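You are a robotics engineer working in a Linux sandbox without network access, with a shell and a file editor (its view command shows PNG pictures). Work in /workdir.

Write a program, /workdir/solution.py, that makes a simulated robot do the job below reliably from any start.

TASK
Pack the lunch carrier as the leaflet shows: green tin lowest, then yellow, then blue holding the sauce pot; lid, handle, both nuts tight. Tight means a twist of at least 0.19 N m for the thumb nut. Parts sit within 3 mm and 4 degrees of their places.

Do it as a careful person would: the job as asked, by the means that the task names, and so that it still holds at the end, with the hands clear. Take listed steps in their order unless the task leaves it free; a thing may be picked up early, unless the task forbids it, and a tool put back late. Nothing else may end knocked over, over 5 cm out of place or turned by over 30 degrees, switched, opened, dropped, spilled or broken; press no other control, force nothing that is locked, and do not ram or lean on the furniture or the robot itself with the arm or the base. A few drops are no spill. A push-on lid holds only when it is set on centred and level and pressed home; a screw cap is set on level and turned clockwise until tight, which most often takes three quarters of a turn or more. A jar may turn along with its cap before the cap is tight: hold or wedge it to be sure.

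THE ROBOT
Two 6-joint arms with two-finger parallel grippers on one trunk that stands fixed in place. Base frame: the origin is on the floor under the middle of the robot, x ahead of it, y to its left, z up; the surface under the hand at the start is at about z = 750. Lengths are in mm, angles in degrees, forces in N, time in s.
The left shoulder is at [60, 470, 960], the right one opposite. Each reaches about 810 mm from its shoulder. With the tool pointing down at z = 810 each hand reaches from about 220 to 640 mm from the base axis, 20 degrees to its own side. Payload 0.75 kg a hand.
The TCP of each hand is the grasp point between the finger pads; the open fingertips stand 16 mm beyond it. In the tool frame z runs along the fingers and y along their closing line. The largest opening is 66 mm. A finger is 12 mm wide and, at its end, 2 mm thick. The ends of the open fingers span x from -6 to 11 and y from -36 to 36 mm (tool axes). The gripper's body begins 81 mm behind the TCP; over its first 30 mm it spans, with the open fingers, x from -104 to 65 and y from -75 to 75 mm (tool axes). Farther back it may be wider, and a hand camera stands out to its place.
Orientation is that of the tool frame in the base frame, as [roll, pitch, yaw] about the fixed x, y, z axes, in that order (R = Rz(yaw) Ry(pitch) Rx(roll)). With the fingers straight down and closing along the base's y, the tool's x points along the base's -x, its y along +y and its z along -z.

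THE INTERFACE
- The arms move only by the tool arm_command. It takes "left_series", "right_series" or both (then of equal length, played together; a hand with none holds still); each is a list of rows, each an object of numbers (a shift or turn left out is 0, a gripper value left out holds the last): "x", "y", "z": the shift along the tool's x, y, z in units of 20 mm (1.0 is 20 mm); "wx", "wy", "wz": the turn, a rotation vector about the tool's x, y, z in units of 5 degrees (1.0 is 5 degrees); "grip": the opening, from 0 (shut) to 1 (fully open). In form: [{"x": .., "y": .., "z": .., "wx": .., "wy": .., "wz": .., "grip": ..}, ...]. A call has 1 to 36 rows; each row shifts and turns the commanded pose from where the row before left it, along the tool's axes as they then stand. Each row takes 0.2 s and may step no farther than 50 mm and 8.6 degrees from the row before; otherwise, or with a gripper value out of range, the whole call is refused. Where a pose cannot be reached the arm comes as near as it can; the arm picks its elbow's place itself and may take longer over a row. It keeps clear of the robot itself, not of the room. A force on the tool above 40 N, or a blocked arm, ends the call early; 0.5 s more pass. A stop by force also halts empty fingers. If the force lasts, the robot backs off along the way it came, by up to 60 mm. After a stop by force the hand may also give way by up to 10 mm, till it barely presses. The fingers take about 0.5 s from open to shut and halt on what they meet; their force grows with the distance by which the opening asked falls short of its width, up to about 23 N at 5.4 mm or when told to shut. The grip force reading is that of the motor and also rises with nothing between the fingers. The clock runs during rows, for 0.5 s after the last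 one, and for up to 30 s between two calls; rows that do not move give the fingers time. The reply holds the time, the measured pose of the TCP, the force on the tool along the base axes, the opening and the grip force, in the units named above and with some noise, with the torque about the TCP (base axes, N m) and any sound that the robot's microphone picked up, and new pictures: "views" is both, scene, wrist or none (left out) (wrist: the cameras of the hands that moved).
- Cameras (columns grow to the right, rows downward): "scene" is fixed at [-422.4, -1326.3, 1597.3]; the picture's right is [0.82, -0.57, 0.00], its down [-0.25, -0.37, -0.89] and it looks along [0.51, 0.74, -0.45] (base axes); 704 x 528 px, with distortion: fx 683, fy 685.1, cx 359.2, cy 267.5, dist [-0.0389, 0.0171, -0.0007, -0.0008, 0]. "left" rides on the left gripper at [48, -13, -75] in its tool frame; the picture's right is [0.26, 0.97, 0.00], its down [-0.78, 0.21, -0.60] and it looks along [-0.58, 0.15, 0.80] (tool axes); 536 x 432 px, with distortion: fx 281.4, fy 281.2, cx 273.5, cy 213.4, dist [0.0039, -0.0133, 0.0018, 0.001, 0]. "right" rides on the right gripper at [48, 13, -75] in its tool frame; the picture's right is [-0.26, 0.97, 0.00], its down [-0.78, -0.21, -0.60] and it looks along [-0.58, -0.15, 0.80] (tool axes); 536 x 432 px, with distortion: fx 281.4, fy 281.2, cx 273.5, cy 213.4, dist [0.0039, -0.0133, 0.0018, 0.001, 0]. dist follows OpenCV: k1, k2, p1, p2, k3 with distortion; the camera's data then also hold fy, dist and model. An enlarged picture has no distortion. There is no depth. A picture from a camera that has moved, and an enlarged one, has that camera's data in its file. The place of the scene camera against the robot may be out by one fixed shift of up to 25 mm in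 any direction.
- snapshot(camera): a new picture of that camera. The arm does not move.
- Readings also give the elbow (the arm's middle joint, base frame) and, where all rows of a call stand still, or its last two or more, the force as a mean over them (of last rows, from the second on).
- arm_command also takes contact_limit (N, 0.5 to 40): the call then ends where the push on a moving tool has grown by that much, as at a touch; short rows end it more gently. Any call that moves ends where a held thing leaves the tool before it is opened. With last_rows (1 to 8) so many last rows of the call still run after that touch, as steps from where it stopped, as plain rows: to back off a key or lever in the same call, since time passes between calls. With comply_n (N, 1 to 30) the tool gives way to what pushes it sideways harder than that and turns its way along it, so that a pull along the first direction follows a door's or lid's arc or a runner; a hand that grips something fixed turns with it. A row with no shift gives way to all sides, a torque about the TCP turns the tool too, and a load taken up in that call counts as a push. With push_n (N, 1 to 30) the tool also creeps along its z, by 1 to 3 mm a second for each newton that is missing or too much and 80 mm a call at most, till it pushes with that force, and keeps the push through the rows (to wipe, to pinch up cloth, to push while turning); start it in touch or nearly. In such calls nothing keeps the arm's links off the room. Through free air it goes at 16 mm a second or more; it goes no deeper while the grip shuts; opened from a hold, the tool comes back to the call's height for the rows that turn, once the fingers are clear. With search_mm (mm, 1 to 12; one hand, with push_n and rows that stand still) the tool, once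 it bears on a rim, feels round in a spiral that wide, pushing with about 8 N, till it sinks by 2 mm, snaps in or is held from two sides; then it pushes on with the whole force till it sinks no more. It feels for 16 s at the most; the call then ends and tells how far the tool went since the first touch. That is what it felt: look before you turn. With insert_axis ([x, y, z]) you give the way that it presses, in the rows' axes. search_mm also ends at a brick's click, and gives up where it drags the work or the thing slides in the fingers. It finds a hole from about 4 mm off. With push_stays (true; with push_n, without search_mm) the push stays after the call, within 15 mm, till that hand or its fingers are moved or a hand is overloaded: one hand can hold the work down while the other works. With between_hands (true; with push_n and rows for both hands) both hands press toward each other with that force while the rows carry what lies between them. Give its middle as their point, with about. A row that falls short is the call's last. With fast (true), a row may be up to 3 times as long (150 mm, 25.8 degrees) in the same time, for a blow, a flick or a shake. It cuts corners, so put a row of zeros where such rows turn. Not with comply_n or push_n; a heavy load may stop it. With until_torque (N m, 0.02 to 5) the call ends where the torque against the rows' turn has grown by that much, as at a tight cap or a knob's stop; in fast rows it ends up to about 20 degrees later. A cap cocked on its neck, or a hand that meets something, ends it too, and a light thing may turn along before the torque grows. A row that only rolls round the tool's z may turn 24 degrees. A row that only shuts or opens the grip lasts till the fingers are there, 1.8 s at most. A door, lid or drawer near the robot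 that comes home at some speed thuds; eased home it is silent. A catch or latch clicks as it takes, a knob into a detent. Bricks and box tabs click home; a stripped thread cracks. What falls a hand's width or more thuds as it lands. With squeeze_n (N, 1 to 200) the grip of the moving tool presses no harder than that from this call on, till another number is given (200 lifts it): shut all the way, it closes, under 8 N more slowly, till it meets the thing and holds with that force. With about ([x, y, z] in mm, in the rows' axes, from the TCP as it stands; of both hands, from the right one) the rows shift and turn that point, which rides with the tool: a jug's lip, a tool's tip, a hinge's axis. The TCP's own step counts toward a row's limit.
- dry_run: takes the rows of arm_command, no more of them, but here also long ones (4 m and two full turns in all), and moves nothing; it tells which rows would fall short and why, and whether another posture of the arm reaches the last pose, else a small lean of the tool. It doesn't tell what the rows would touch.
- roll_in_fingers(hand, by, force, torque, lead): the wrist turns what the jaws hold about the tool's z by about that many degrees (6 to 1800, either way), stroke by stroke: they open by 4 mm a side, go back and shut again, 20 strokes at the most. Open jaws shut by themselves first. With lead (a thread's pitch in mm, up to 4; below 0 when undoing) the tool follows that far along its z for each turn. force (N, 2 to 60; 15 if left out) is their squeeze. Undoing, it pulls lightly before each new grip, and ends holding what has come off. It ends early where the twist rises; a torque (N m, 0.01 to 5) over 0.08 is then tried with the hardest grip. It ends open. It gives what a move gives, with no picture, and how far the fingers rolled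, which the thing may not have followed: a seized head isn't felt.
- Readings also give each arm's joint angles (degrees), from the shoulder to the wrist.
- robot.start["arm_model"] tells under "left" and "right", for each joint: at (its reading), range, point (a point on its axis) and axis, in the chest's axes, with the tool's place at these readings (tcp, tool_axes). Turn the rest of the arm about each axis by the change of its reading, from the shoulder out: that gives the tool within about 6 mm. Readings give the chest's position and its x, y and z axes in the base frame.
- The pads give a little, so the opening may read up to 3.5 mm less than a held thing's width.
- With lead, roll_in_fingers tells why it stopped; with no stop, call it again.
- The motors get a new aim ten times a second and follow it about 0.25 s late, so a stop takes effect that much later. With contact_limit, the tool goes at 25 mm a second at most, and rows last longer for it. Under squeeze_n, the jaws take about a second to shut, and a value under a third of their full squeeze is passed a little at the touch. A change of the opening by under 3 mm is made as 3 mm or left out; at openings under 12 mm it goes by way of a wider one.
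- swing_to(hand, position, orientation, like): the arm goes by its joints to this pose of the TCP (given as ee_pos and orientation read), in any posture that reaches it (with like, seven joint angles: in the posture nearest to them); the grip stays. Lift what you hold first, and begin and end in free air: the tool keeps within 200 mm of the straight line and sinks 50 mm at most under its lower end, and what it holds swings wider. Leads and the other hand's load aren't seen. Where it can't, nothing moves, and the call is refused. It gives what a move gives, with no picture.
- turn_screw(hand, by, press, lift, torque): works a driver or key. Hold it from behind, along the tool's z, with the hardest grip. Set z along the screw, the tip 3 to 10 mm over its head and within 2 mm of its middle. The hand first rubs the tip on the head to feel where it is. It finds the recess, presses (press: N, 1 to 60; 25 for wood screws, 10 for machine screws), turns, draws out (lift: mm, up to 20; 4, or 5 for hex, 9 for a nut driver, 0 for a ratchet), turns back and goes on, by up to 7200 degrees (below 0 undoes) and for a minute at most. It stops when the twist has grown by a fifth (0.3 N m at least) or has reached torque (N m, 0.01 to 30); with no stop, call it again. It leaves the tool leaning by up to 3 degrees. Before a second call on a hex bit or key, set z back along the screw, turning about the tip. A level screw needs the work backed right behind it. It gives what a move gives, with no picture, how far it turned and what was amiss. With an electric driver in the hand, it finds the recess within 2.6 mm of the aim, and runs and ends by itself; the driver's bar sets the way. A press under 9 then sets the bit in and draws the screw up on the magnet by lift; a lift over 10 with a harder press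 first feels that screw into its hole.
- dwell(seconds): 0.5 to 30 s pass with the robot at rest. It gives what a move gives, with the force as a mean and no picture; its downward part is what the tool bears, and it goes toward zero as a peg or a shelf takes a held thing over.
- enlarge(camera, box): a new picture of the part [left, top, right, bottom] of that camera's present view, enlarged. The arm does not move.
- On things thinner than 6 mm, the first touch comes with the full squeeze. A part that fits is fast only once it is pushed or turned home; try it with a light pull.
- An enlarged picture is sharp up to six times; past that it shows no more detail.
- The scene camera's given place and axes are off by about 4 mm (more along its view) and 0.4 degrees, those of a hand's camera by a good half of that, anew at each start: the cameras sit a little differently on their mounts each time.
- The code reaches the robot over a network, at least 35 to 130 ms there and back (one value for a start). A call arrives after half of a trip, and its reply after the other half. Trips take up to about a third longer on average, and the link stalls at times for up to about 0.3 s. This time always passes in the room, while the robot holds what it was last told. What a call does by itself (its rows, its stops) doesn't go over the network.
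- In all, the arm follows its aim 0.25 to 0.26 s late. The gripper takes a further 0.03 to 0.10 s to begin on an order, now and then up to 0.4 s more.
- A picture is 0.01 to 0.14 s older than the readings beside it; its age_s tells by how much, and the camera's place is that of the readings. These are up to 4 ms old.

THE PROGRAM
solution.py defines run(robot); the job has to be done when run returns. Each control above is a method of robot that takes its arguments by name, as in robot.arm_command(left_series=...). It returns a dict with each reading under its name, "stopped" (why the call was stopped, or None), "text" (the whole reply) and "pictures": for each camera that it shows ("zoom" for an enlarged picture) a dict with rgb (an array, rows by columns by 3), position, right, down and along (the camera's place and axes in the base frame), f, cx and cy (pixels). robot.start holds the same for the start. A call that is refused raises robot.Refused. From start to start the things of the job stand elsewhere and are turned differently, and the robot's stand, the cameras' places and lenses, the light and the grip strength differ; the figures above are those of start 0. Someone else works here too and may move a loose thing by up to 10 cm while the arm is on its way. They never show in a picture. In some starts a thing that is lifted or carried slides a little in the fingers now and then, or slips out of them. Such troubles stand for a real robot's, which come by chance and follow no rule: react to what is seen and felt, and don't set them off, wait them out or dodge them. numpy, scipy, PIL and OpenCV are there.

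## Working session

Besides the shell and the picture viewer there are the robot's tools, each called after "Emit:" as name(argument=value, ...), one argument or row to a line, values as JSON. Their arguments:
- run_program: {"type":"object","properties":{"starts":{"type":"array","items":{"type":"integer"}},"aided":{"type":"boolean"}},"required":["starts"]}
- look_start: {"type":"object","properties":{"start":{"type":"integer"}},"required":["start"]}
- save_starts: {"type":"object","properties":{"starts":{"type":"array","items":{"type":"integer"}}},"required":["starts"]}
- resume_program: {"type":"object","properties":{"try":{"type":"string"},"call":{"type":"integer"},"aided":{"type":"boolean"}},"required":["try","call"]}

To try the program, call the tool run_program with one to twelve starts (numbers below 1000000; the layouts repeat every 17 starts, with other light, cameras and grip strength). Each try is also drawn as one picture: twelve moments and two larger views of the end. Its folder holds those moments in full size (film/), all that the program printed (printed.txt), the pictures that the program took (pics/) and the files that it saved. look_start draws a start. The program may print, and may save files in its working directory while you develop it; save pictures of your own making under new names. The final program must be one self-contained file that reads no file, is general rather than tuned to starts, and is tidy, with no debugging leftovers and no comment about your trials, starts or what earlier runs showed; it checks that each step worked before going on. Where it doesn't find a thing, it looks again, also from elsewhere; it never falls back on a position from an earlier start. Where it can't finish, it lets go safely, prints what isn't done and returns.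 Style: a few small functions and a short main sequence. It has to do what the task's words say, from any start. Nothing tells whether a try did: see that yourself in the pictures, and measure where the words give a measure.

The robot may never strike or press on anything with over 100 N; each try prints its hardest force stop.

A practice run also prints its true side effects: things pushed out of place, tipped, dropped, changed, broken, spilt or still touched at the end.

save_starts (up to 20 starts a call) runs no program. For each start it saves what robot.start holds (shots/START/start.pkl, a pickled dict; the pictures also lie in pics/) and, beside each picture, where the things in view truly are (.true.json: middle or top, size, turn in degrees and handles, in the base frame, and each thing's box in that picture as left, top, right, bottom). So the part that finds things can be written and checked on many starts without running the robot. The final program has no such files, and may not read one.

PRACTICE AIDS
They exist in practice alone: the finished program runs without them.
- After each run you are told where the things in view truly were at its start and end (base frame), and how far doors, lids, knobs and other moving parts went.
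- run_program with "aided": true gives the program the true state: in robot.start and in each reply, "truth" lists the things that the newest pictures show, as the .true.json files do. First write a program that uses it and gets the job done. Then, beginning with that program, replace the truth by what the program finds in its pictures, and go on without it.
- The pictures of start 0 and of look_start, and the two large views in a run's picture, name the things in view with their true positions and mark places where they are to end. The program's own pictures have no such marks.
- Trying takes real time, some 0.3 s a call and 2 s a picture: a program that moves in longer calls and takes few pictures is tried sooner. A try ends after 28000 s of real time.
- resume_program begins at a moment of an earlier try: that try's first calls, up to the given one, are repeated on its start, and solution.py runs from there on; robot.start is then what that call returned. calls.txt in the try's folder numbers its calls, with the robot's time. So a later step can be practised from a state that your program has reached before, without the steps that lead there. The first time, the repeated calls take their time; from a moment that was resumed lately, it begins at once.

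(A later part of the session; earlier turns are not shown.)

```bash
cd /workdir; wc -l src/*.py; cat src/a_*.py src/b_*.py src/c_*.py src/d_*.py
```

```text
  176 src/a_geometry.py
   96 src/b_parts.py
   65 src/c_belief.py
  201 src/d_arm.py
  178 src/e_vision.py
  197 src/f_world.py
  135 src/g_looking.py
  206 src/h_finding.py
  194 src/i_planning.py
  121 src/j_handling.py
  379 src/k_job.py
  121 src/l_main.py
 2069 total
"""Pack the lunch carrier: three tins, the sauce pot, the lid, the handle and two nuts.

The hand cameras find each part by fitting its edges.  The same sightings tell how far the
arms truly are from their readings.  One hand sets a part on while the other one watches.
Lengths are in mm, angles in degrees, and poses are 4 x 4 matrices.
"""
from collections import namedtuple
from contextlib import contextmanager, suppress
from functools import cached_property, lru_cache
from itertools import accumulate, combinations, islice, product, takewhile

import cv2
import numpy as np
from numpy.linalg import inv, norm
from scipy.linalg import cho_factor, cho_solve, eigvalsh
from scipy.spatial import ConvexHull


class Trouble(Exception):
    """A step did not work."""


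def attempts(action, items):
    """The results of an action for those of the items with which it works."""
    for item in items:
        with suppress(Trouble):
            yield action(item)


# ------------------------------------------------------------------------------ geometry

X, Y, Z = np.eye(3)


def pose(shift=(0, 0, 0), turn=(0, 0, 0)):
    T = np.eye(4)
    T[:3, :3] = cv2.Rodrigues(np.radians(turn, dtype=float))[0]
    T[:3, 3] = shift
    return T


def six(T):
    """The shift and the rotation vector of a pose."""
    return np.concatenate([T[:3, 3], np.degrees(cv2.Rodrigues(T[:3, :3])[0][:, 0])])


def nudged(T, step):
    return T @ pose(step[:3], step[3:])


def raised(T, height):
    return pose(height * Z) @ T


def apply(T, points):
    return np.asarray(points) @ T[:3, :3].T + T[:3, 3]


def unit(v):
    return v / (norm(v, axis=-1, keepdims=True) + 1e-12)


def angle(a, b):
    return np.degrees(np.arccos(np.clip(unit(a) @ unit(b), -1, 1)))


def swung(T, a, b, pivot):
    """The pose turned about a pivot by the shortest turn that takes direction a to b."""
    return pose(pivot, unit(np.cross(a, b)) * angle(a, b)) @ pose(-pivot) @ T


def righted(shape, T, most=180):
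    """The pose turned about the shape's middle until it is upright, by so many degrees at most."""
    middle, up = apply(T, shape.middle), T[:3, 2]
    return pose(middle, unit(np.cross(up, Z)) * min(most, angle(up, Z))) @ pose(-middle) @ T


def ring(radius, z, x=0, count=24):
    a = np.arange(count) * 2 * np.pi / count
    return np.c_[x + radius * np.cos(a), radius * np.sin(a), np.full(count, float(z))]


class Shape:
    """Convex solids, which hide and block, and the edges and round wires seen in a picture."""

    def __init__(self):
        self.solids = []
        self.skin = np.zeros((0, 3))
        self.wires = np.zeros((0, 7))  # point, direction, radius signed by the side it shows

    def solid(self, corners):
        self.solids.append(np.unique(ConvexHull(corners).equations.round(4), axis=0))

    def lump(self, corners):
        """A solid that is only to be avoided, not looked for."""
        corners = np.array(list(corners), float)
        self.solid(corners)
        far = [(a + b) / 2 for a, b in combinations(corners, 2) if norm(a - b) > 60]
        self.skin = np.unique([*self.skin, *corners, *far], axis=0)
        return self

    def wire(self, points, directions, radius):
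        """A round wire, or an edge if it has no radius.  Below zero, only one side of it shows."""
        for side in {abs(radius), -radius}:
            self.wires = np.r_[self.wires, np.c_[points, directions, [side] * len(points)]]
        if radius < 7:
            around = np.resize([X, Y, -X, -Y, Z], points.shape)
            self.skin = np.r_[self.skin, points + radius * around]
        return self

    def circle(self, radius, z, x=0, thick=0):
        points = ring(radius, z, x, 72 if radius > 10 else 36 if radius > 6 else 12)
        return self.wire(points, np.cross(Z, points - x * X) / radius, thick)

    def line(self, a, b, thick=0):
        a, b = np.array([a, b], float)
        count = int(norm(b - a) / (1.2 if 6 < thick < 20 else 4) + 1)
        points = a + np.outer((np.arange(count) + 0.5) / count, b - a)
        return self.wire(points, [unit(b - a)] * count, thick)

    def drum(self, radius, z0, z1, x=0):
        self.solid(np.r_[ring(radius, z0, x), ring(radius, z1, x)])
        return self.line((x, 0, z0), (x, 0, z1), radius)

    def slab(self, outline, z0, z1, closed=True):
        low, high = (np.c_[outline, [z] * len(outline)] for z in (z0, z1))
        self.solid(np.r_[low, high])
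        for i in range(len(outline)):
            self.line(low[i], high[i])
            if closed or i:
                self.line(low[i - 1], low[i]).line(high[i - 1], high[i])
        return self

    def edges(self, eye):
        """Points on the edges and on the outlines of the wires, and their directions."""
        point, direction, radius = self.wires[:, :3], self.wires[:, 3:6], self.wires[:, 6:]
        across = np.cross(direction, eye - point)
        near = np.minimum(abs(radius) / (norm(across, axis=1, keepdims=True) + 1e-9), 1)
        across = unit(across)
        out = near * abs(radius) * np.cross(across, direction)
        out += np.sqrt(1 - near ** 2) * radius * across
        return point + out * (near < 0.85), direction

    def hides(self, points, eye, grow):
        """Which points lie behind the solids, these being grown by a margin."""
        hidden = np.zeros(len(points), bool)
        for planes in self.solids:
            b = planes[:, :3] @ eye[:, None] + planes[:, 3:] - grow
            a = planes[:, :3] @ points.T + planes[:, 3:] - grow
            maybe = ~((a > 0) & (b > 0)).any(0)
            if b.max() > 0 and maybe.any():
                a = a[:, maybe]
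                cut = a / (a - b + 1e-12)
                hidden[maybe] |= np.where(a > 0, cut, 0).max(0) < np.where(b > 0, cut, 1).min(0)
        return hidden

    @cached_property
    def middle(self):
        return (self.skin.min(0) + self.skin.max(0)) / 2

    @cached_property
    def size(self):
        return norm(self.skin - self.middle, axis=1).max()

    @property
    def small(self):
        """The small parts are round, and the large ones have a lug at each end."""
        return self.size < 50

    def gap(self, T, cloud, limit=40):
        """About how far the solids, at pose T, are from a cloud of points; at most the limit."""
        near = cloud[norm(cloud - apply(T, self.middle), axis=1) < self.size + limit]
        near = apply(inv(T), near).T
        return min((p[:, :3] @ near + p[:, 3:]).max(0).min(initial=limit) for p in self.solids)


# ----------------------------------------------------------------------------- the parts

TABLE_TOP, BOARD_TOP = 750, 758
BOARD_HALF = np.array([107.5, 430])
ROD_X, ROD_TOP = 68, 162


def laid(shape, T):
    """The pose set upright on the board."""
    T = righted(shape, T)
    return raised(T, BOARD_TOP - T[2, 3])


def oblong(x0, x1, half, corner=0):
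    end = [(x1 - corner, -half), (x1, corner - half), (x1, half - corner), (x1 - corner, half)]
    return np.array([(x0, -half), *(end if corner else end[1:3]), (x0, half)])


def tin_shape():
    shape = Shape().drum(51.8, 4.5, 40).circle(51.8, 4.5).circle(52.1, 40.1).circle(49.8, 42.7)
    shape.circle(52, 42.63, thick=-0.1).solid(np.r_[ring(52.9, 42.2), ring(52.9, 42.85)])
    for end in (1, -1):
        shape.slab(end * oblong(50, 78.9, 11, 4.45), 25.5, 35.2, closed=False)
        shape.circle(4.05, 35.2, end * ROD_X)
    return shape


def lid_shape():
    shape = Shape().drum(51.9, 5.2, 8.7).circle(51.9, 5.2).circle(51.9, 8.7)
    shape.skin = np.vstack([shape.skin, *(ring(radius, 8.7) for radius in (10, 25, 40))])
    for end in (1, -1):
        shape.slab(end * oblong(51, 78.9, 11, 4.45), 6, 20).circle(4.05, 20, end * ROD_X)
    return shape


def handle_shape():
    shape = Shape().slab(oblong(-78.9, 78.9, 9.8), 0.5, 8).line((-18, 0, 39.5), (18, 0, 39.5), 5.9)
    shape.solid([(x, y, z + 39.5) for x in (-32, 32) for y, z, _ in ring(5.9, 0)])
    for end in (1, -1):
        shape.circle(3.8, 8, end * ROD_X).drum(5.9, 8, 30, end * 29)
    return shape


def frame_shape():
    shape = Shape().drum(55.8, 0.5, 5.6).circle(55.8, 0.5).circle(55.8, 5.6)
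    for end in (1, -1):
        shape.slab(end * oblong(54, 77.4, 10.9), 0.5, 5.5, closed=False)
        shape.drum(3, 6, ROD_TOP - 1, end * ROD_X).circle(2, ROD_TOP, end * ROD_X)
    return shape


def nut_shape():
    shape = Shape().drum(13, 3.7, 13.5).circle(12.3, 14).circle(12.3, 3.7).circle(3.4, 14)
    return shape.drum(7, 0, 3.7).circle(7, 0).circle(3.4, 0)


def pot_shape():
    shape = Shape().drum(18, 16, 22.5).circle(17.9, 23).circle(18, 16)
    return shape.drum(16.7, 1, 16).circle(16.4, 0.5)


def board_shape():
    shape = Shape()
    corners = np.c_[oblong(-BOARD_HALF[0], *BOARD_HALF), np.zeros(4)]
    for i in range(4):
        shape.line(corners[i - 1], corners[i])
    return shape


@lru_cache(None)
def hand_shape(opening):
    """Fingers, their rail, the wrist, the camera and the bracket opposite it."""
    shape = Shape()
    for side in (1, -1):
        tip, root = side * (opening / 2 + np.array([[0, 2], [0, 23]]))
        shape.lump([*product((-3.5, 8.5), tip, [16]), *product((-23, 29), root, [-52])])
        shape.lump(product((-23, 31), root, (-55, -81)))
    shape.lump(product((-22, 30), (-75, 75), (-81, -112)))
    shape.lump(product((-36, 36), (-32, 32), (-112, -235)))
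    shape.lump(product((38, 62), (-26, 26), (-68, -96)))
    return shape.lump(product((-108, -36), (-24, 24), (-96, -148)))


def forearm_shape():
    shape = Shape()
    for z in (-40, 70, 180):
        shape.lump(product((-40, 40), (-40, 40), (z, z + 110)))
    return shape


TIN, LID, HANDLE, FRAME = tin_shape(), lid_shape(), handle_shape(), frame_shape()
NUT, POT, BOARD, FOREARM = nut_shape(), pot_shape(), board_shape(), forearm_shape()
GRIP_WIDTH = {TIN: 2.8, LID: 21.5, HANDLE: 11.5, FRAME: 5.5, NUT: 26, POT: 36}
HOLE_FOOT = {TIN: 25.5, LID: 6, HANDLE: 0.5, NUT: 0, POT: 0}  # where a part meets its base


# ------------------------------------------------------------------------ what is known


class Guess:
    """A pose that depends on some of the unknowns; calling it gives its best value now."""

    def __init__(self, value, index=()):
        self.value, self.index = value, np.array(index, int)

    def __call__(self):
        return self.value()

    def __matmul__(self, other):
        return Guess(lambda: self() @ other(), np.union1d(self.index, other.index))


class Belief:
    """Robust least squares over the errors of the arms and the poses of the things."""

    def __init__(self):
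        self.x, self.sigma, self.facts = np.zeros(0), np.zeros(0), []

    def unknowns(self, sigma):
        self.x, self.sigma = np.r_[self.x, np.zeros(len(sigma))], np.r_[self.sigma, sigma]
        return np.arange(len(self.x) - len(sigma), len(self.x))

    def near(self, T, doubt):
        """A new unknown pose, about that far from the given one in shift and turn."""
        index = self.unknowns(doubt)
        return Guess(lambda: nudged(T, self.x[index]), index)

    def slopes(self, misfit, index):
        base, columns = misfit(), []
        for i in index:
            self.x[i] += 0.01
            columns.append((misfit() - base) / 0.01)
            self.x[i] -= 0.01
        return np.array(columns).T

    def equations(self):
        matrix, pull = np.diag(self.sigma ** -2), self.x / self.sigma ** 2
        for misfit, index, slopes in self.facts:
            error = misfit()
            weight = 1 / (1 + error @ error / 30)
            matrix[np.ix_(index, index)] += weight * slopes.T @ slopes
            pull[index] += weight * slopes.T @ error
        return cho_factor(matrix), pull

    def accept(self, misfit, index, surprise=40):
        """Take in a fact, given by its misfit in standard errors, unless it is too surprising."""
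        slopes = np.zeros((len(misfit()), len(self.x)))
        slopes[:, index] = self.slopes(misfit, index)
        spread = slopes @ cho_solve(self.equations()[0], slopes.T) + np.eye(len(slopes))
        if misfit() @ inv(spread) @ misfit() > surprise:
            return False
        self.facts.append([misfit, index, slopes[:, index]])
        for _ in range(12):
            step = cho_solve(*self.equations())
            self.x -= step
            if abs(step).max() < 0.05:
                break
            self.facts[-1][2] = self.slopes(misfit, index)
        return True


# ------------------------------------------------------------------------------ the arms

UPPER, BEND, FORE, HAND = 305.85, 11.23, 300, 199.7
LOWEST = np.array([-100, -70, 20, -165, 15, -172])
HIGHEST = np.array([100, 66, 150, 165, 122, 172])
LAG = np.array([0.1, 0.9, 0.3, 0.06, 0.1, 0.08])  # by which friction holds each joint back
OPEN = 66
PAD = np.array([3, 0, 8])  # middle of the fingertips
DIP = np.eye(6)[1]  # a degree at the shoulder, downward
ARM_DOUBT = [2, 2, 2, 3, 3, 3,  # joint zeros
             0.01, 1, 1, 1, 1, 1,  # sag of the joints under weight
             8, 8, 8, 1, 1, 1,  # seat of the arm on the trunk
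             2, 2, 2, 0.3, 0.3, 0.3]  # seat of the camera on the hand


class Arm:
    def __init__(self, robot, side, belief):
        self.robot, self.side, self.belief = robot, side, belief
        self.sign = 1 if side == "right" else -1
        self.shoulder = np.array([60, -470 * self.sign, 960])
        self.errors = belief.unknowns(ARM_DOUBT)
        self.other, self.load, self.opening, self.sights = None, None, OPEN, 0
        self.read(robot.start)
        self.restart()
        self.mount = inv(self.reading) @ camera_pose(robot.start["pictures"][side])
        self.gaze = swung(self.mount, self.mount[:3, 2], -self.mount[:3, 3], self.mount[:3, 3])

    def read(self, reply):
        roll, pitch, yaw = reply[self.side + "_orientation"]
        self.reading = pose(reply[self.side + "_ee_pos"], yaw * Z)
        self.reading = self.reading @ pose(turn=pitch * Y) @ pose(turn=roll * X)
        self.posture = list(reply[self.side + "_joint angles"])
        coarse, fine = np.delete(self.posture, 2), self.solve(self.reading)
        self.q = fine if abs(fine - coarse).max() < 2 else coarse
        self.width = reply[self.side + "_grip_width"]

    def restart(self):
        """Take it that the robot now aims at the pose that it reads."""
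        self.aim, self.goal = self.reading, self.q
        self.way, self.bias, self.wobble = np.zeros(6), np.zeros(6), None

    def links(self, q):
        """The frames at the six joints; the last one is the tool."""
        s = self.sign
        steps = [pose(self.shoulder, s * q[0] * Z), pose(turn=(q[1] + BEND) * Y),
                 pose(UPPER * Z, (q[2] - BEND) * Y), pose(FORE * Z, s * q[3] * Z),
                 pose(turn=q[4] * Y), pose(HAND * Z, s * q[5] * Z)]
        return list(accumulate(steps, np.matmul))

    def solve(self, T):
        """Joint angles for a tool pose; out of reach the arm comes out straight."""
        x, y, z = wrist = T[:3, 3] - HAND * T[:3, 2] - self.shoulder
        elbow = np.arccos(min(1, (wrist @ wrist - UPPER ** 2 - FORE ** 2) / (2 * UPPER * FORE)))
        lean = np.arctan2(np.hypot(x, y), z)
        lean -= np.arctan2(FORE * np.sin(elbow), UPPER + FORE * np.cos(elbow))
        yaw, lean, elbow = np.degrees([np.arctan2(y, x), lean, elbow])
        R = (pose(turn=yaw * Z) @ pose(turn=(lean + elbow) * Y)).T @ T
        a, b, c = np.degrees(np.arctan2([R[1, 2], np.hypot(*R[:2, 2]), R[2, 1]],
                                        [R[0, 2], R[2, 2], -R[2, 0]]))
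        s = self.sign
        return np.array([s * yaw, lean - BEND, elbow + BEND, s * a, b, s * c])

    def slack(self, q):
        """By how much the joints truly stand beyond their readings."""
        x, links = self.belief.x[self.errors], np.array(self.links(q))
        axes = links[range(6), :3, [2, 1, 1, 2, 1, 2]]
        weight = apply(links[5], (-15, 0, -110)) - links[:, :3, 3]
        lever = axes[:, 1] * weight[:, 0] - axes[:, 0] * weight[:, 1]
        return x[:6] + x[6:12] * lever / [500, 500, 300, 90, 90, 15]

    def seat(self):
        return nudged(pose(self.shoulder), self.belief.x[self.errors[12:18]]) @ pose(-self.shoulder)

    def tool(self, q):
        """Where the tool truly is at these joint readings."""
        return self.seat() @ self.links(q + self.slack(q))[5]

    def joints(self, T):
        """The joint readings at which the tool is truly at T, or None out of reach."""
        q = self.solve(inv(self.seat()) @ T)
        if q[2] < LOWEST[2] - 2:
            return None
        q = q - self.slack(q - self.slack(q))
        return q if (q > LOWEST).all() and (q < HIGHEST).all() else None

    def place(self, reading):
        """Where something that rides on the hand truly is now, given where it is read."""
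        q, offset = self.q, inv(self.links(self.q)[5]) @ reading
        return Guess(lambda: self.tool(q) @ offset, self.errors[:18])

    @property
    def where(self):
        return self.place(self.reading)

    def camera(self, picture):
        """Where a picture was taken.  All from one halt share the same small extra error."""
        self.wobble = self.wobble or self.belief.near(pose(), np.repeat([0.3, 0.05], 3))
        seat = Guess(lambda: nudged(pose(), self.belief.x[self.errors[18:]]), self.errors[18:])
        return self.place(camera_pose(picture)) @ seat @ self.wobble

    def bodies(self, q, opening):
        tool = self.tool(q)
        load = [(self.load.shape, tool @ self.load.local())] if self.load else []
        return [(hand_shape(round(opening)), tool), (FOREARM, self.links(q)[2]), *load]

    def call(self, name, **arguments):
        reply = getattr(self.robot, name)(**arguments)
        self.read(reply)
        self.other.read(reply)
        return reply

    def send(self, rows, **options):
        for first in range(0, len(rows), 36):
            series = {self.side + "_series": rows[first:first + 36]}
            reply = self.call("arm_command", **series, **options)
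            if "torque grew" in str(reply["stopped"]):
                self.aim, self.goal = self.reading, self.q
                return
            if reply["stopped"] or "out of reach" in reply["text"]:
                self.restart()
                raise Trouble(f"the {self.side} arm stopped: {reply['stopped'] or 'out of reach'}")

    def follow(self, path, learn=1, **options):
        """Go through joint angles, a row each, aiming ahead by what friction takes.

        A share (learn) of what is still missing at the end is made up for from then on.
        """
        rows = []
        for q in path:
            self.way = np.where(abs(q - self.goal) > 0.02, np.sign(q - self.goal), self.way)
            start, self.goal = self.aim, q
            step = six(inv(start) @ self.links(q + LAG * self.way + self.bias)[5])
            count = int(max(norm(step[:3]) / 48, norm(step[3:]) / 8.4)) + 1
            for i in range(count):
                aim = nudged(start, step * (i + 1) / count)
                row = six(inv(self.aim) @ aim) / [20, 20, 20, 5, 5, 5]
                rows.append(dict(zip(("x", "y", "z", "wx", "wy", "wz"), row.tolist())))
                self.aim = aim
        self.wobble = None
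        self.send(rows + [{}], **options)
        if norm(self.reading[:3, 3] - self.links(self.goal)[5][:3, 3]) > 30:
            self.restart()
            self.realign()
            raise Trouble(f"the {self.side} hand is held up")
        self.bias = np.clip(self.bias + learn * (self.goal - self.q), -3, 3)

    def ease(self, step):
        """Turn some joints on a little, while friction holds the others where they are."""
        self.goal, self.bias = self.q, self.bias + self.goal - self.q
        self.follow(np.linspace(self.q, self.q + step, int(abs(step).max() / 0.3) + 2)[1:], 0)

    def sway(self, shifts):
        """The steps of the wrist's joints that move the tool sideways by these shifts."""
        J = [(self.links(self.goal + step)[5] - self.links(self.goal)[5])[:2, 3]
             for step in np.diag([0, 0, 0, 1, 1, 0])]
        return shifts @ np.linalg.pinv(J)

    def roll(self, to, step=0, learn=0, **options):
        """Turn about the pads to a wrist angle, counted clockwise, with a step of other joints.

        The rolling shakes those free of friction, so they aim ahead only if they are to move.
        """
        end = np.r_[self.goal[:5], self.sign * to] + step
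        path = np.linspace(self.goal, end, int(abs(end - self.goal).max() / 8) + 2)
        pads = np.array([self.links(q)[5][:2, 0] * PAD[0] for q in path])
        self.way = np.sign(end - self.goal)
        self.follow((path + self.sway(pads[0] - pads))[1:], learn, **options)

    def realign(self):
        """In free air: give the robot its aim outright, as one summed up from rows drifts."""
        (a, _, _), (b, _, _), (c, d, e) = self.aim[:3, :3]
        angles = np.degrees(np.arctan2([d, -c, b], [e, np.hypot(a, b), a]))
        with suppress(self.robot.Refused):
            self.call("swing_to", hand=self.side, position=self.aim[:3, 3].tolist(),
                      orientation=angles.tolist(), like=self.posture)

    def line(self, start, end, stride):
        """Joint angles along a straight line of the tool."""
        step = six(inv(start) @ end)
        count = int(max(norm(step[:3]), 3 * norm(step[3:])) / stride) + 1
        path = [self.joints(nudged(start, step * (i + 1) / count)) for i in range(count)]
        if any(q is None for q in path):
            raise Trouble(f"out of the {self.side} arm's reach")
        return path

    def glide(self, T, stride=6, **options):
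        self.follow(self.line(self.tool(self.goal), T, stride), **options)

    def grip(self, opening, **options):
        if opening != self.opening:
            self.opening = opening
            self.send([{"grip": opening / OPEN}], **options)

    def holds_load(self):
        return 0.5 < self.width / GRIP_WIDTH[self.load.shape] < 3

    def check_load(self):
        if self.load and not self.holds_load():
            raise Lost(self.load)
```

```bash
cd /workdir; cat src/e_*.py src/f_*.py src/g_*.py
```

```text
# ------------------------------------------------------------------------------ pictures

FAIR, CERTAIN = 0.5, 0.64  # share of its edges that shows a thing where it is expected, or anywhere
Fit = namedtuple("Fit", "T spread share count")


def camera_pose(picture):
    T = pose(picture["position"])
    u, _, v = np.linalg.svd(np.c_[picture["right"], picture["down"], picture["along"]])
    T[:3, :3] = u @ v
    return T


def sample(image, pixels):
    return cv2.remap(image, pixels.astype(np.float32), None, cv2.INTER_LINEAR)


def slopes_of(rgb, blur):
    image = cv2.GaussianBlur(16 * np.sqrt(rgb.astype(np.float32) + 8), (0, 0), blur)
    return [cv2.Sobel(image, -1, dx, 1 - dx, scale=blur / 3.2) for dx in (1, 0)]


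def grain_of(rgb, blur):
    """The direction of edges as a doubled angle, of a length up to 1 for clear edges."""
    gx, gy = slopes_of(rgb, blur)
    grain = np.dstack([(gx * gx - gy * gy).sum(2), (2 * gx * gy).sum(2)])
    return grain / (norm(grain, axis=2, keepdims=True) + 15 ** 2)


def doubled(directions):
    x, y = directions.T
    return np.c_[x * x - y * y, 2 * x * y]


def balance(normals):
    """Weights about 1 by which all directions count alike, lest one long edge pass for a shape."""
    weights = (normals @ inv(normals.T @ normals + np.eye(2)) * normals).sum(1)
    return weights / weights.mean()


def stencil(pixels, values):
    """A template to slide over an image of two channels, and where its corner lies."""
    pixels = np.round(pixels).astype(int)
    x, y = (pixels - pixels.min(0)).T
    template = np.zeros((y.max() + 1, x.max() + 1, 2), np.float32)
    np.add.at(template, (y, x), values / len(x))
    return template, pixels.min(0)


class View:
    """An undistorted picture, where it was taken, and the bodies that may be in the way.

    The riders are such bodies that move with the thing looked for, given in its frame.
    """

    def __init__(self, picture, where, bodies, riders=()):
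        self.rgb, self.where, self.bodies, self.riders = picture["rgb"], where, bodies, riders
        self.f, self.centre = picture["f"], np.array([picture["cx"], picture["cy"]])
        self.size, self.T = np.array(self.rgb.shape[1::-1]), where()
        self.slopes = {blur: slopes_of(self.rgb, blur) for blur in (1, 1.6)}

    def project(self, points):
        local = apply(inv(self.T), points)
        return self.centre + self.f * local[..., :2] / np.maximum(local[..., 2:], 1)

    def ray(self, pixel):
        return self.T[:3, :3] @ np.r_[pixel - self.centre, self.f]

    def shows(self, points, own=()):
        pixels = self.project(points)
        inside = ((pixels > 3) & (pixels < self.size - 4)).all(1)
        riders = [(shape, T @ local) for _, T in own for shape, local in self.riders]
        return inside & in_sight(points, self.T[:3, 3], self.bodies + riders, own)

    def outline(self, shape, T, seen=None):
        """The edge points of a shape that show, their pixels and their normals there."""
        points, directions = shape.edges(apply(inv(T), self.T[:3, 3]))
        seen = self.shows(apply(T, points), [(shape, T)]) if seen is None else seen
        if seen.sum() < 30:
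            raise Trouble("out of sight")
        pixels = self.project(apply(T, points[seen]))
        along = unit(self.project(apply(T, (points + directions / 10)[seen])) - pixels)
        return seen, points[seen], pixels, along[:, ::-1] * (-1, 1)

    def match(self, pixels, normals, reach):
        """How far along each normal the nearest clear edge lies, and how sure that is."""
        steps = np.arange(-reach - 1, reach + 1.1, 0.5)
        across = pixels[:, None] + steps[:, None] * normals[:, None]
        gx, gy = (sample(g, across) for g in self.slopes[1 if reach < 5 else 1.6])
        nx, ny = normals[:, None, :1], normals[:, None, 1:]
        slope, askew = norm(gx * nx + gy * ny, axis=2), norm(gy * nx - gx * ny, axis=2)
        before, here, after = slope[:, :-2], slope[:, 1:-1], slope[:, 2:]
        sure = (here >= before) & (here > after) & (here > 7) & (here > 1.8 * askew[:, 1:-1])
        sure = sure * here / (here + 25)
        best = range(len(pixels)), (sure * np.exp(-(1.5 * steps[1:-1] / reach) ** 2)).argmax(1)
        bend = np.minimum((before - 2 * here + after)[best], -1e-6)
        fine = np.clip((before - after)[best] / bend, -1, 1) / 4
        return steps[best[1] + 1] + fine, sure[best]

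    def search(self, shape, poses, reach):
        """Slide each pose over the picture by up to reach (mm); the best fitting come first."""
        def slid(T):
            _, _, pixels, normals = self.outline(shape, T)
            template, (x, y) = stencil(pixels / 2, doubled(normals) * balance(normals)[:, None])
            rows, columns = np.add(template.shape[:2], 2 * reach)
            scores = cv2.matchTemplate(grain[y:y + rows, x:x + columns], template, cv2.TM_CCORR)
            _, score, _, best = cv2.minMaxLoc(scores)
            old, new = pixels.mean(0), pixels.mean(0) + 2 * np.subtract(best, reach)
            return score, swung(T, self.ray(old), self.ray(new), eye)

        eye = self.T[:3, 3]
        reach = int(reach * self.f / norm(poses[0][:3, 3] - eye) / 2) + 1
        grain = np.pad(grain_of(cv2.pyrDown(self.rgb), 1.2), [(reach,) * 2] * 2 + [(0, 0)])
        return [T for _, T in sorted(attempts(slid, poses), key=lambda item: -item[0])]

    def fit(self, shape, start):
        """Draw a pose onto the edges in the picture.

        The share of edges found is marked down if they leave some direction of the pose open.
        """
        T, seen, prior = start, None, np.diag(np.repeat([30.0, 8.0], 3) ** -2)
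        for turn, reach in enumerate((10, 8, 6, 4, 3, 3, 2, 2)):
            seen, points, pixels, normals = self.outline(shape, T, seen if turn % 3 else None)
            miss, sure = self.match(pixels, normals, reach)
            local = inv(self.T) @ T
            pull = np.c_[self.f * normals, ((self.centre - pixels) * normals).sum(1)]
            pull = pull / apply(local, points)[:, 2:] @ local[:3, :3]
            J, step = np.c_[pull, np.radians(np.cross(points, pull))], np.zeros(6)
            for width in (0.6, 0.6, 0.3, 0.3, 0.3):
                weight = sure * (2 / reach / (1 + ((miss - J @ step) / reach / width) ** 2)) ** 2
                spread = inv(J.T * weight @ J + prior)
                step = spread @ (J.T * weight @ miss + prior @ six(inv(T) @ start))
            T = nudged(T, step)
        found = (sure > 0) & (abs(miss - J @ step) < 1)
        worst = eigvalsh(J.T * found @ J + 10 * prior, J.T @ J + 10 * prior)[0]
        return Fit(T, spread, min(found.mean(), 0.41 + 0.75 * worst), len(miss))

    def find(self, shape, poses, reach, tries, least):
        """The best fit near any of the poses, if at least that share of its edges is found."""
        def merit(fit):
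            return (fit.share - 0.4) * fit.count

        starts, fits = self.search(shape, poses, reach)[:tries] + poses[:1], []
        for _ in range(2):
            fits = sorted([*fits, *attempts(lambda T: self.fit(shape, T), starts)], key=merit)[-1:]
            starts = [fit.T for fit in fits]
        return next((fit for fit in fits if fit.share > least), None)

    def misfit(self, thing, fit):
        """How far the guess of a thing's pose is from a fit in this picture, in standard errors."""
        depth = np.r_[0.18 / thing.shape.size * apply(inv(fit.T), self.T[:3, 3]), 0, 0, 0]
        spread = (2 * fit.spread + np.outer(depth, depth)) * max(1, 0.8 / fit.share) ** 6
        spread += np.diag(np.repeat([0.1, 0.15], 3) ** 2)
        scale, seen = inv(np.linalg.cholesky(spread)), inv(fit.T) @ self.T
        camera, where = self.where, thing.where
        return (lambda: scale @ six(seen @ inv(camera()) @ where())), (camera @ where).index


def in_sight(points, eye, bodies, own=()):
    """Which points no body hides from the eye; own bodies are those they lie on."""
    clear, middle = np.ones(len(points), bool), points.mean(0)
    size, ray = norm(points - middle, axis=1).max(), middle - eye
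    for grow, group in ((-0.25, own), (1.5, bodies)):
        for shape, T in group:
            off = apply(T, shape.middle) - eye
            if norm(off - ray * np.clip(off @ ray / (ray @ ray), 0, 1)) < size + shape.size:
                clear &= ~shape.hides(apply(inv(T), points), apply(inv(T), eye), grow)
    return clear


def share_in_view(camera, subject, bodies, own=()):
    """How much of the edges of a subject (shape and pose) a hand's camera would see."""
    (shape, T), eye = subject, camera[:3, 3]
    points = apply(T, shape.edges(apply(inv(T), eye))[0][::5])
    x, y, z = apply(inv(camera), points).T
    return np.mean((abs(x) < 0.85 * z) & (abs(y) < 0.7 * z) & in_sight(points, eye, bodies, own))


# ---------------------------------------------------------------- the workplace as a whole

CLEAR = 18  # kept from everything on the way
SPARE = 4  # kept from other things by the fingers at work
LIFT = 50  # from where the hand takes a last look and comes straight down
ANYWHERE = (15,) * 6  # doubts about a pose, in shift and turn
ON_BOARD = (15, 15, 0.3, 0.15, 0.15, 15)
ON_RODS = (0.6, 0.6, 0.4, 0.25, 0.25, 0.6)
REST = np.array([5, -12, 100, 0, 75, 0])


class Lost(Trouble):
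    """A thing is not where it should be."""

    def __init__(self, thing):
        super().__init__(f"lost the {thing.name}")
        self.thing = thing


class Thing:
    def __init__(self, name, shape, hue=None):
        self.name, self.shape, self.hue = name, shape, hue
        self.local = self.holder = None  # its pose, and the hand or thing that it rides with
        self.flat = self.fast = False  # whether it lies flat on the board, or sits in its place
        self.sights = {}  # since it last moved: the share of its edges seen from each halt
        self.turned = 0  # of a nut, down its thread

    @property
    def where(self):
        return self.holder.where @ self.local if self.holder else self.local


class World:
    def __init__(self, robot):
        self.robot, self.belief, self.dice = robot, Belief(), np.random.default_rng(0)
        self.arms = left, right = [Arm(robot, side, self.belief) for side in ("left", "right")]
        left.other, right.other = right, left
        self.board, self.frame = Thing("board", BOARD), Thing("frame", FRAME)
        self.parts = [Thing("green tin", TIN, 120), Thing("yellow tin", TIN, 40),
                      Thing("blue tin", TIN, 215), Thing("sauce pot", POT, -5), Thing("lid", LID),
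                      Thing("handle", HANDLE), Thing("nut", NUT, 45), Thing("nut", NUT, 45)]
        self.things, self.site, self.setbacks = [self.frame, *self.parts], None, 0

    def put(self, thing, T, holder=None, doubt=ANYWHERE):
        """From now on the thing is about at T, and rides with its holder."""
        thing.local = self.belief.near(inv(holder.where()) @ T if holder else T, doubt)
        thing.holder, thing.flat, thing.fast, thing.sights = holder, False, False, {}

    def fasten(self, part, seat):
        self.put(part, self.base(part).where() @ seat, self.base(part), ON_RODS)
        part.fast = True

    def loosen_frame(self):
        """The frame may have been pushed along the board."""
        self.put(self.frame, laid(FRAME, self.frame.where()), doubt=ON_BOARD)

    def missing(self, shape=None):
        return [t for t in self.things if not t.local and shape in (None, t.shape)]

    def loose(self):
        return [thing for thing in self.things if thing.local and not thing.holder]

    def stacked(self):
        return [thing for thing in self.parts if isinstance(thing.holder, Thing)]

    def base(self, part):
        """What a part is fitted to."""
        return self.parts[2] if part.shape is POT else self.frame

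    def mark(self, thing):
        """What a thing is best seen by: itself, or the frame by the top tin or the lid on it."""
        tops = [part for part in self.parts if part.fast and part.shape in (TIN, LID)]
        return tops[-1] if tops and thing is self.frame else thing

    def riders(self, thing):
        """The things that move along with a thing."""
        rigid = thing and (thing.fast or thing is self.frame)
        return [other for other in (self.frame, *self.stacked()) if rigid and other is not thing]

    def hollow(self, thing):
        """What does not hide a thing, though it may be all round it."""
        return [self.base(thing)] if thing and thing.shape is POT else []

    @contextmanager
    def imagining(self, gone):
        """Plan for a while as if some things were not there."""
        things, self.things = self.things, [t for t in self.things if t not in gone]
        try:
            yield
        finally:
            self.things = things

    def nearer_arm(self, point):
        return min(self.arms, key=lambda arm: norm(apply(arm.seat(), arm.shoulder) - point))

    def board_pose(self):
        return self.board.where() if self.board.local else pose((440, 0, BOARD_TOP))

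    def bodies(self, *without):
        """The shapes and poses of all things and arms but the given ones."""
        known = [t for t in self.things if t.local and t not in without]
        arms = [arm.bodies(arm.q, arm.width)[:2] for arm in self.arms if arm not in without]
        return sum(arms, [(thing.shape, thing.where()) for thing in known])

    def cloud(self, *without):
        skins = [apply(T, shape.skin) for shape, T in self.bodies(*without)]
        return np.vstack([np.zeros((0, 3)), *skins])

    def clearance(self, bodies, cloud, fingertips=True):
        """How far bodies are from a cloud, the table, the trunk and what is behind the board."""
        points = np.vstack([apply(T, shape.skin) for shape, T in bodies])
        points = points[fingertips | (norm(points - bodies[0][1][:3, 3], axis=1) > 45)]
        x, y, z = apply(inv(self.board_pose()), points).T
        behind = x - BOARD_HALF[0] - 0.4 * z
        leaflet = np.max([abs(y) - 200, 20 - behind, z - 250], axis=0)
        trunk = np.maximum(points[:, 0] - 205, points[:, 2] - 835)
        room = np.min([z, leaflet, 100 - behind, trunk])
        return min(room, *(shape.gap(T, cloud) for shape, T in bodies))


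def sweep(arm, start, end):
    """Joint angles from one posture to another that keep what the hand holds upright."""
    count = int(abs((end - start) / [3, 3, 4, 6, 6, 6]).max()) + 1
    path = list(np.linspace(start, end, count + 1)[1:])
    if arm.load:
        ups = np.linspace(arm.links(start)[5][2, :3], arm.links(end)[5][2, :3], count + 1)[1:]
        for i, up in enumerate(ups):
            *_, wrist, tool = arm.links(path[i])
            path[i] = arm.solve(swung(tool, tool[:3, :3] @ up, Z, wrist[:3, 3]))
    return path


def lifted(arm, q, height):
    """The posture with the hand higher, and drawn in where the arm is too short for that."""
    T = raised(arm.links(q)[5], height)
    wrist = T[:3, 3] - HAND * T[:3, 2] - arm.shoulder
    T = pose(-unit(wrist) * max(0, norm(wrist) - 602)) @ T
    return np.clip(arm.solve(T), LOWEST, HIGHEST) if height else q


def ways(world, arm, goal):
    """Ever longer lists of postures to go by: rising, crossing over and coming down."""
    for middle in ([], [REST]):
        for height in (0, 90, 130, 150, 175, 220, 280, 340, 400)[5 if world.missing() else 0:]:
            up, down = (lifted(arm, q, max(0, BOARD_TOP + height - arm.links(q)[5][2, 3]))
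                        for q in (arm.goal, goal))
            if not (middle and arm.load):
                yield [arm.goal, up, *middle, down, goal]


def route(world, arm, goal):
    """The first clear way to a posture, or else the clearest that will do, or None.

    Right above its two ends, a way may be as narrow as it is at those ends.
    """
    cloud = world.cloud(arm, arm.load)

    def gap(q):
        bodies = arm.bodies(q, arm.width)
        return world.clearance(bodies, cloud), apply(bodies[0][1], [60 * X, -60 * X])[:, :2]

    def margin(q):
        room, place = gap(q)
        return room - min(CLEAR, *(r - 2 + abs(place - p).max() / 6 for r, p in ends))

    ends, best, least = [gap(arm.goal), gap(goal)], None, -6
    for stops in ways(world, arm, goal) if ends[1][0] > least else []:
        path = [q for a, b in zip(stops, stops[1:]) for q in [*sweep(arm, a, b), b] if a is not b]
        smooth = abs(np.diff([arm.goal, *path], axis=0)).max() < 25
        if smooth and abs(np.clip(path, LOWEST, HIGHEST) - path).max() < 2:
            margins = list(takewhile(lambda m: m > least, map(margin, path)))
            if len(margins) == len(path):
                best, least = path, min(margins)
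        if least > 0:
            break
    return best


def travel(world, arm, goal):
    path = route(world, arm, goal)
    if path is None:
        raise Trouble(f"no clear way for the {arm.side} arm")
    arm.follow(path)


def park(world, arm):
    """Take an arm out of the way, after the other one if that bars its own way."""
    if abs(arm.goal - REST).max() > 3:
        path = route(world, arm, REST)
        if path:
            arm.follow(path)
        else:
            travel(world, arm.other, REST)
            travel(world, arm, REST)
        arm.realign()


# ------------------------------------------------------------------------------- looking

FINEST = 3  # pixels to the mm


def face(world, arm, centre, subjects, heights, distances, merit=lambda q, eye: 0):
    """Bring a hand's camera to where it sees much of the subjects (thing and pose) at a centre.

    heights is the range of angles above the table; merit may favour some postures or places.
    """
    cloud, bodies = world.cloud(arm), world.bodies(arm, *(thing for thing, _ in subjects))
    cloud = np.r_[cloud, cloud[cloud[:, 2] > BOARD_TOP + 200] - 120 * Z]  # a hand may come down
    subjects, choices = [(thing.shape, T) for thing, T in subjects], []
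    low, high = np.transpose([(0, 360), heights, (0, 360), distances])
    for bearing, height, roll, distance in world.dice.uniform(low, high, (3000, 4)):
        camera = pose(centre, bearing * Z) @ pose(turn=(90 + height) * Y)
        camera = camera @ pose(-distance * Z, roll * Z)
        q = arm.joints(camera @ inv(arm.gaze))
        if q is None or q[2] < 32 or q[4] < 25 or world.clearance(arm.bodies(q, OPEN), cloud) < 40:
            continue
        others = bodies + arm.bodies(q, OPEN)[:1]
        shows = sum(np.log(share_in_view(camera, s, others, subjects) + 0.01) for s in subjects)
        choices.append((shows + merit(q, camera[:3, 3]) - abs(q - arm.goal).max() / 500, q))
        if len(choices) == 70:
            break
    for _, q in sorted(choices, key=lambda choice: -choice[0])[:24]:
        path = route(world, arm, q)
        if path:
            arm.follow(path + [q])
            return arm.grip(OPEN)
    raise Trouble(f"the {arm.side} hand finds no place to look from")


def snap(world, arm, thing=None, T=None, margin=0):
    """A picture from a hand: the whole view, or enlarged on the thing if it were at T."""
    lens = world.robot.start["pictures"][arm.side]
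    size = np.array(lens["rgb"].shape[1::-1])
    corner, zoom = np.zeros(2), 1
    if thing:
        local = apply(inv(arm.where() @ arm.mount) @ T, thing.shape.skin)
        scale = lens["f"] / np.maximum(local[:, 2:], 30)
        pixels = np.clip((lens["cx"], lens["cy"]) + scale * local[:, :2], 0, size)
        zoom = (size / (np.ptp(pixels, axis=0) + 2 * margin * scale.mean())).min()
        zoom = np.clip(min(zoom, FINEST / scale.mean()), 1, 6)
        corner = np.clip((pixels.min(0) + pixels.max(0) - size / zoom) / 2, 0, size - size / zoom)
    box = np.round([*corner, *(corner + size / zoom)]).tolist()
    picture = world.robot.enlarge(camera=arm.side, box=box)["pictures"]["zoom"]
    riders = world.riders(thing)
    return View(picture, arm.camera(picture), world.bodies(thing, *riders, *world.hollow(thing)),
                [(rider.shape, inv(thing.where()) @ rider.where()) for rider in riders])


def note(world, arm, thing, view, fit):
    """Take in a sighting.  One that disagrees with those before must be clear to be believed."""
    body = world.frame if thing.fast else thing
    if not (thing.local and world.belief.accept(*view.misfit(thing, fit))):
        weak = fit.share < min(CERTAIN, max(body.sights.values(), default=0))
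        if weak and thing.local or thing is not world.mark(body):
            return False
        world.put(body, fit.T @ inv(thing.local()) if thing.fast else fit.T, body.holder)
        world.belief.accept(*view.misfit(thing, fit))
    if not body.holder and not body.flat:
        where = body.where
        body.flat = world.belief.accept(
            lambda: (where()[2, [0, 1, 3]] - (0, 0, BOARD_TOP)) / (0.001, 0.001, 0.15),
            where.index, surprise=25)
    body.sights.setdefault(arm.wobble, fit.share)
    arm.sights += 1
    return True


def look(world, arm, thing, reach=12):
    """Look for a thing within some mm of where it should be; tells whether it was seen."""
    T, shape = thing.where(), thing.shape
    turns = 5 * np.array([0 * Z, X, -X, Y, -Y] + [Z, -Z] * (not shape.small))
    poses = [T @ pose(shape.middle, turn) @ pose(-shape.middle) for turn in turns]
    view = snap(world, arm, thing, T, reach)
    fit = view.find(shape, [*poses, righted(shape, T)], reach, 2, FAIR)
    return bool(fit) and note(world, arm, thing, view, fit)


def confirm(world, arm, thing):
    if not look(world, arm, thing):
        raise Lost(thing)


def measure(world, arm, part):
    """Look at a part and its base anew from two sides at least, until the sightings agree."""
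    def apart(_, eye):
        side = unit((eye - centre) * (1, 1, 0))
        shut_in = arm.sign * side[1] > -0.3  # behind the other arm
        return 2.5 * min([0.85] + [norm(np.cross(side, s)) for s in sides[-2:]]) - 20 * shut_in

    mark, centre, sides = world.mark(world.frame), apply(part.where(), part.shape.middle), []
    others = [thing for thing in (world.base(part), part) if thing is not mark]
    heights = (42, 65) if world.hollow(part) else (20, 55)
    world.loosen_frame()
    if not part.fast:
        world.put(part, part.where(), part.holder)
    if part is arm.other.load and part.shape.small:
        look(world, arm.other, part)
        look(world, arm.other, mark)
    for _ in range(6):
        subjects = [(thing, thing.where()) for thing in (mark, *others)]
        face(world, arm, centre - 20 * Z, subjects, heights, (240, 360), apart)
        sides.append(unit(((arm.where() @ arm.gaze)[:3, 3] - centre) * (1, 1, 0)))
        for thing in others if look(world, arm, mark) else []:
            look(world, arm, thing)
        arm.other.check_load()
        unsure = [t for t in (world.frame, part) if not t.fast and len(t.sights) < 2]
        if len(sides) > 1 and not unsure:
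            return
    raise Lost(unsure[0])


def review(world, things):
    """See that things still lie where they were."""
    def over_tops(_, eye):
        return 3 * sum(unit(eye - centre)[:2] @ thing.where()[:2, 2] for thing in group)

    things = sorted(map(world.mark, things), key=lambda thing: thing.where()[1, 3])
    while things:
        group = [t for t in things if t.where()[1, 3] - things[0].where()[1, 3] < 200]
        things, centre = things[len(group):], np.mean([t.where()[:3, 3] for t in group], 0)
        arm = world.nearer_arm(centre)
        park(world, arm.other)
        for _ in range(2):
            if group:
                subjects = [(thing, thing.where()) for thing in group]
                face(world, arm, centre, subjects, (50, 90), (340, 430), over_tops)
                group = [thing for thing in group if not look(world, arm, thing)]
        if group:
            raise Lost(group[0])
```

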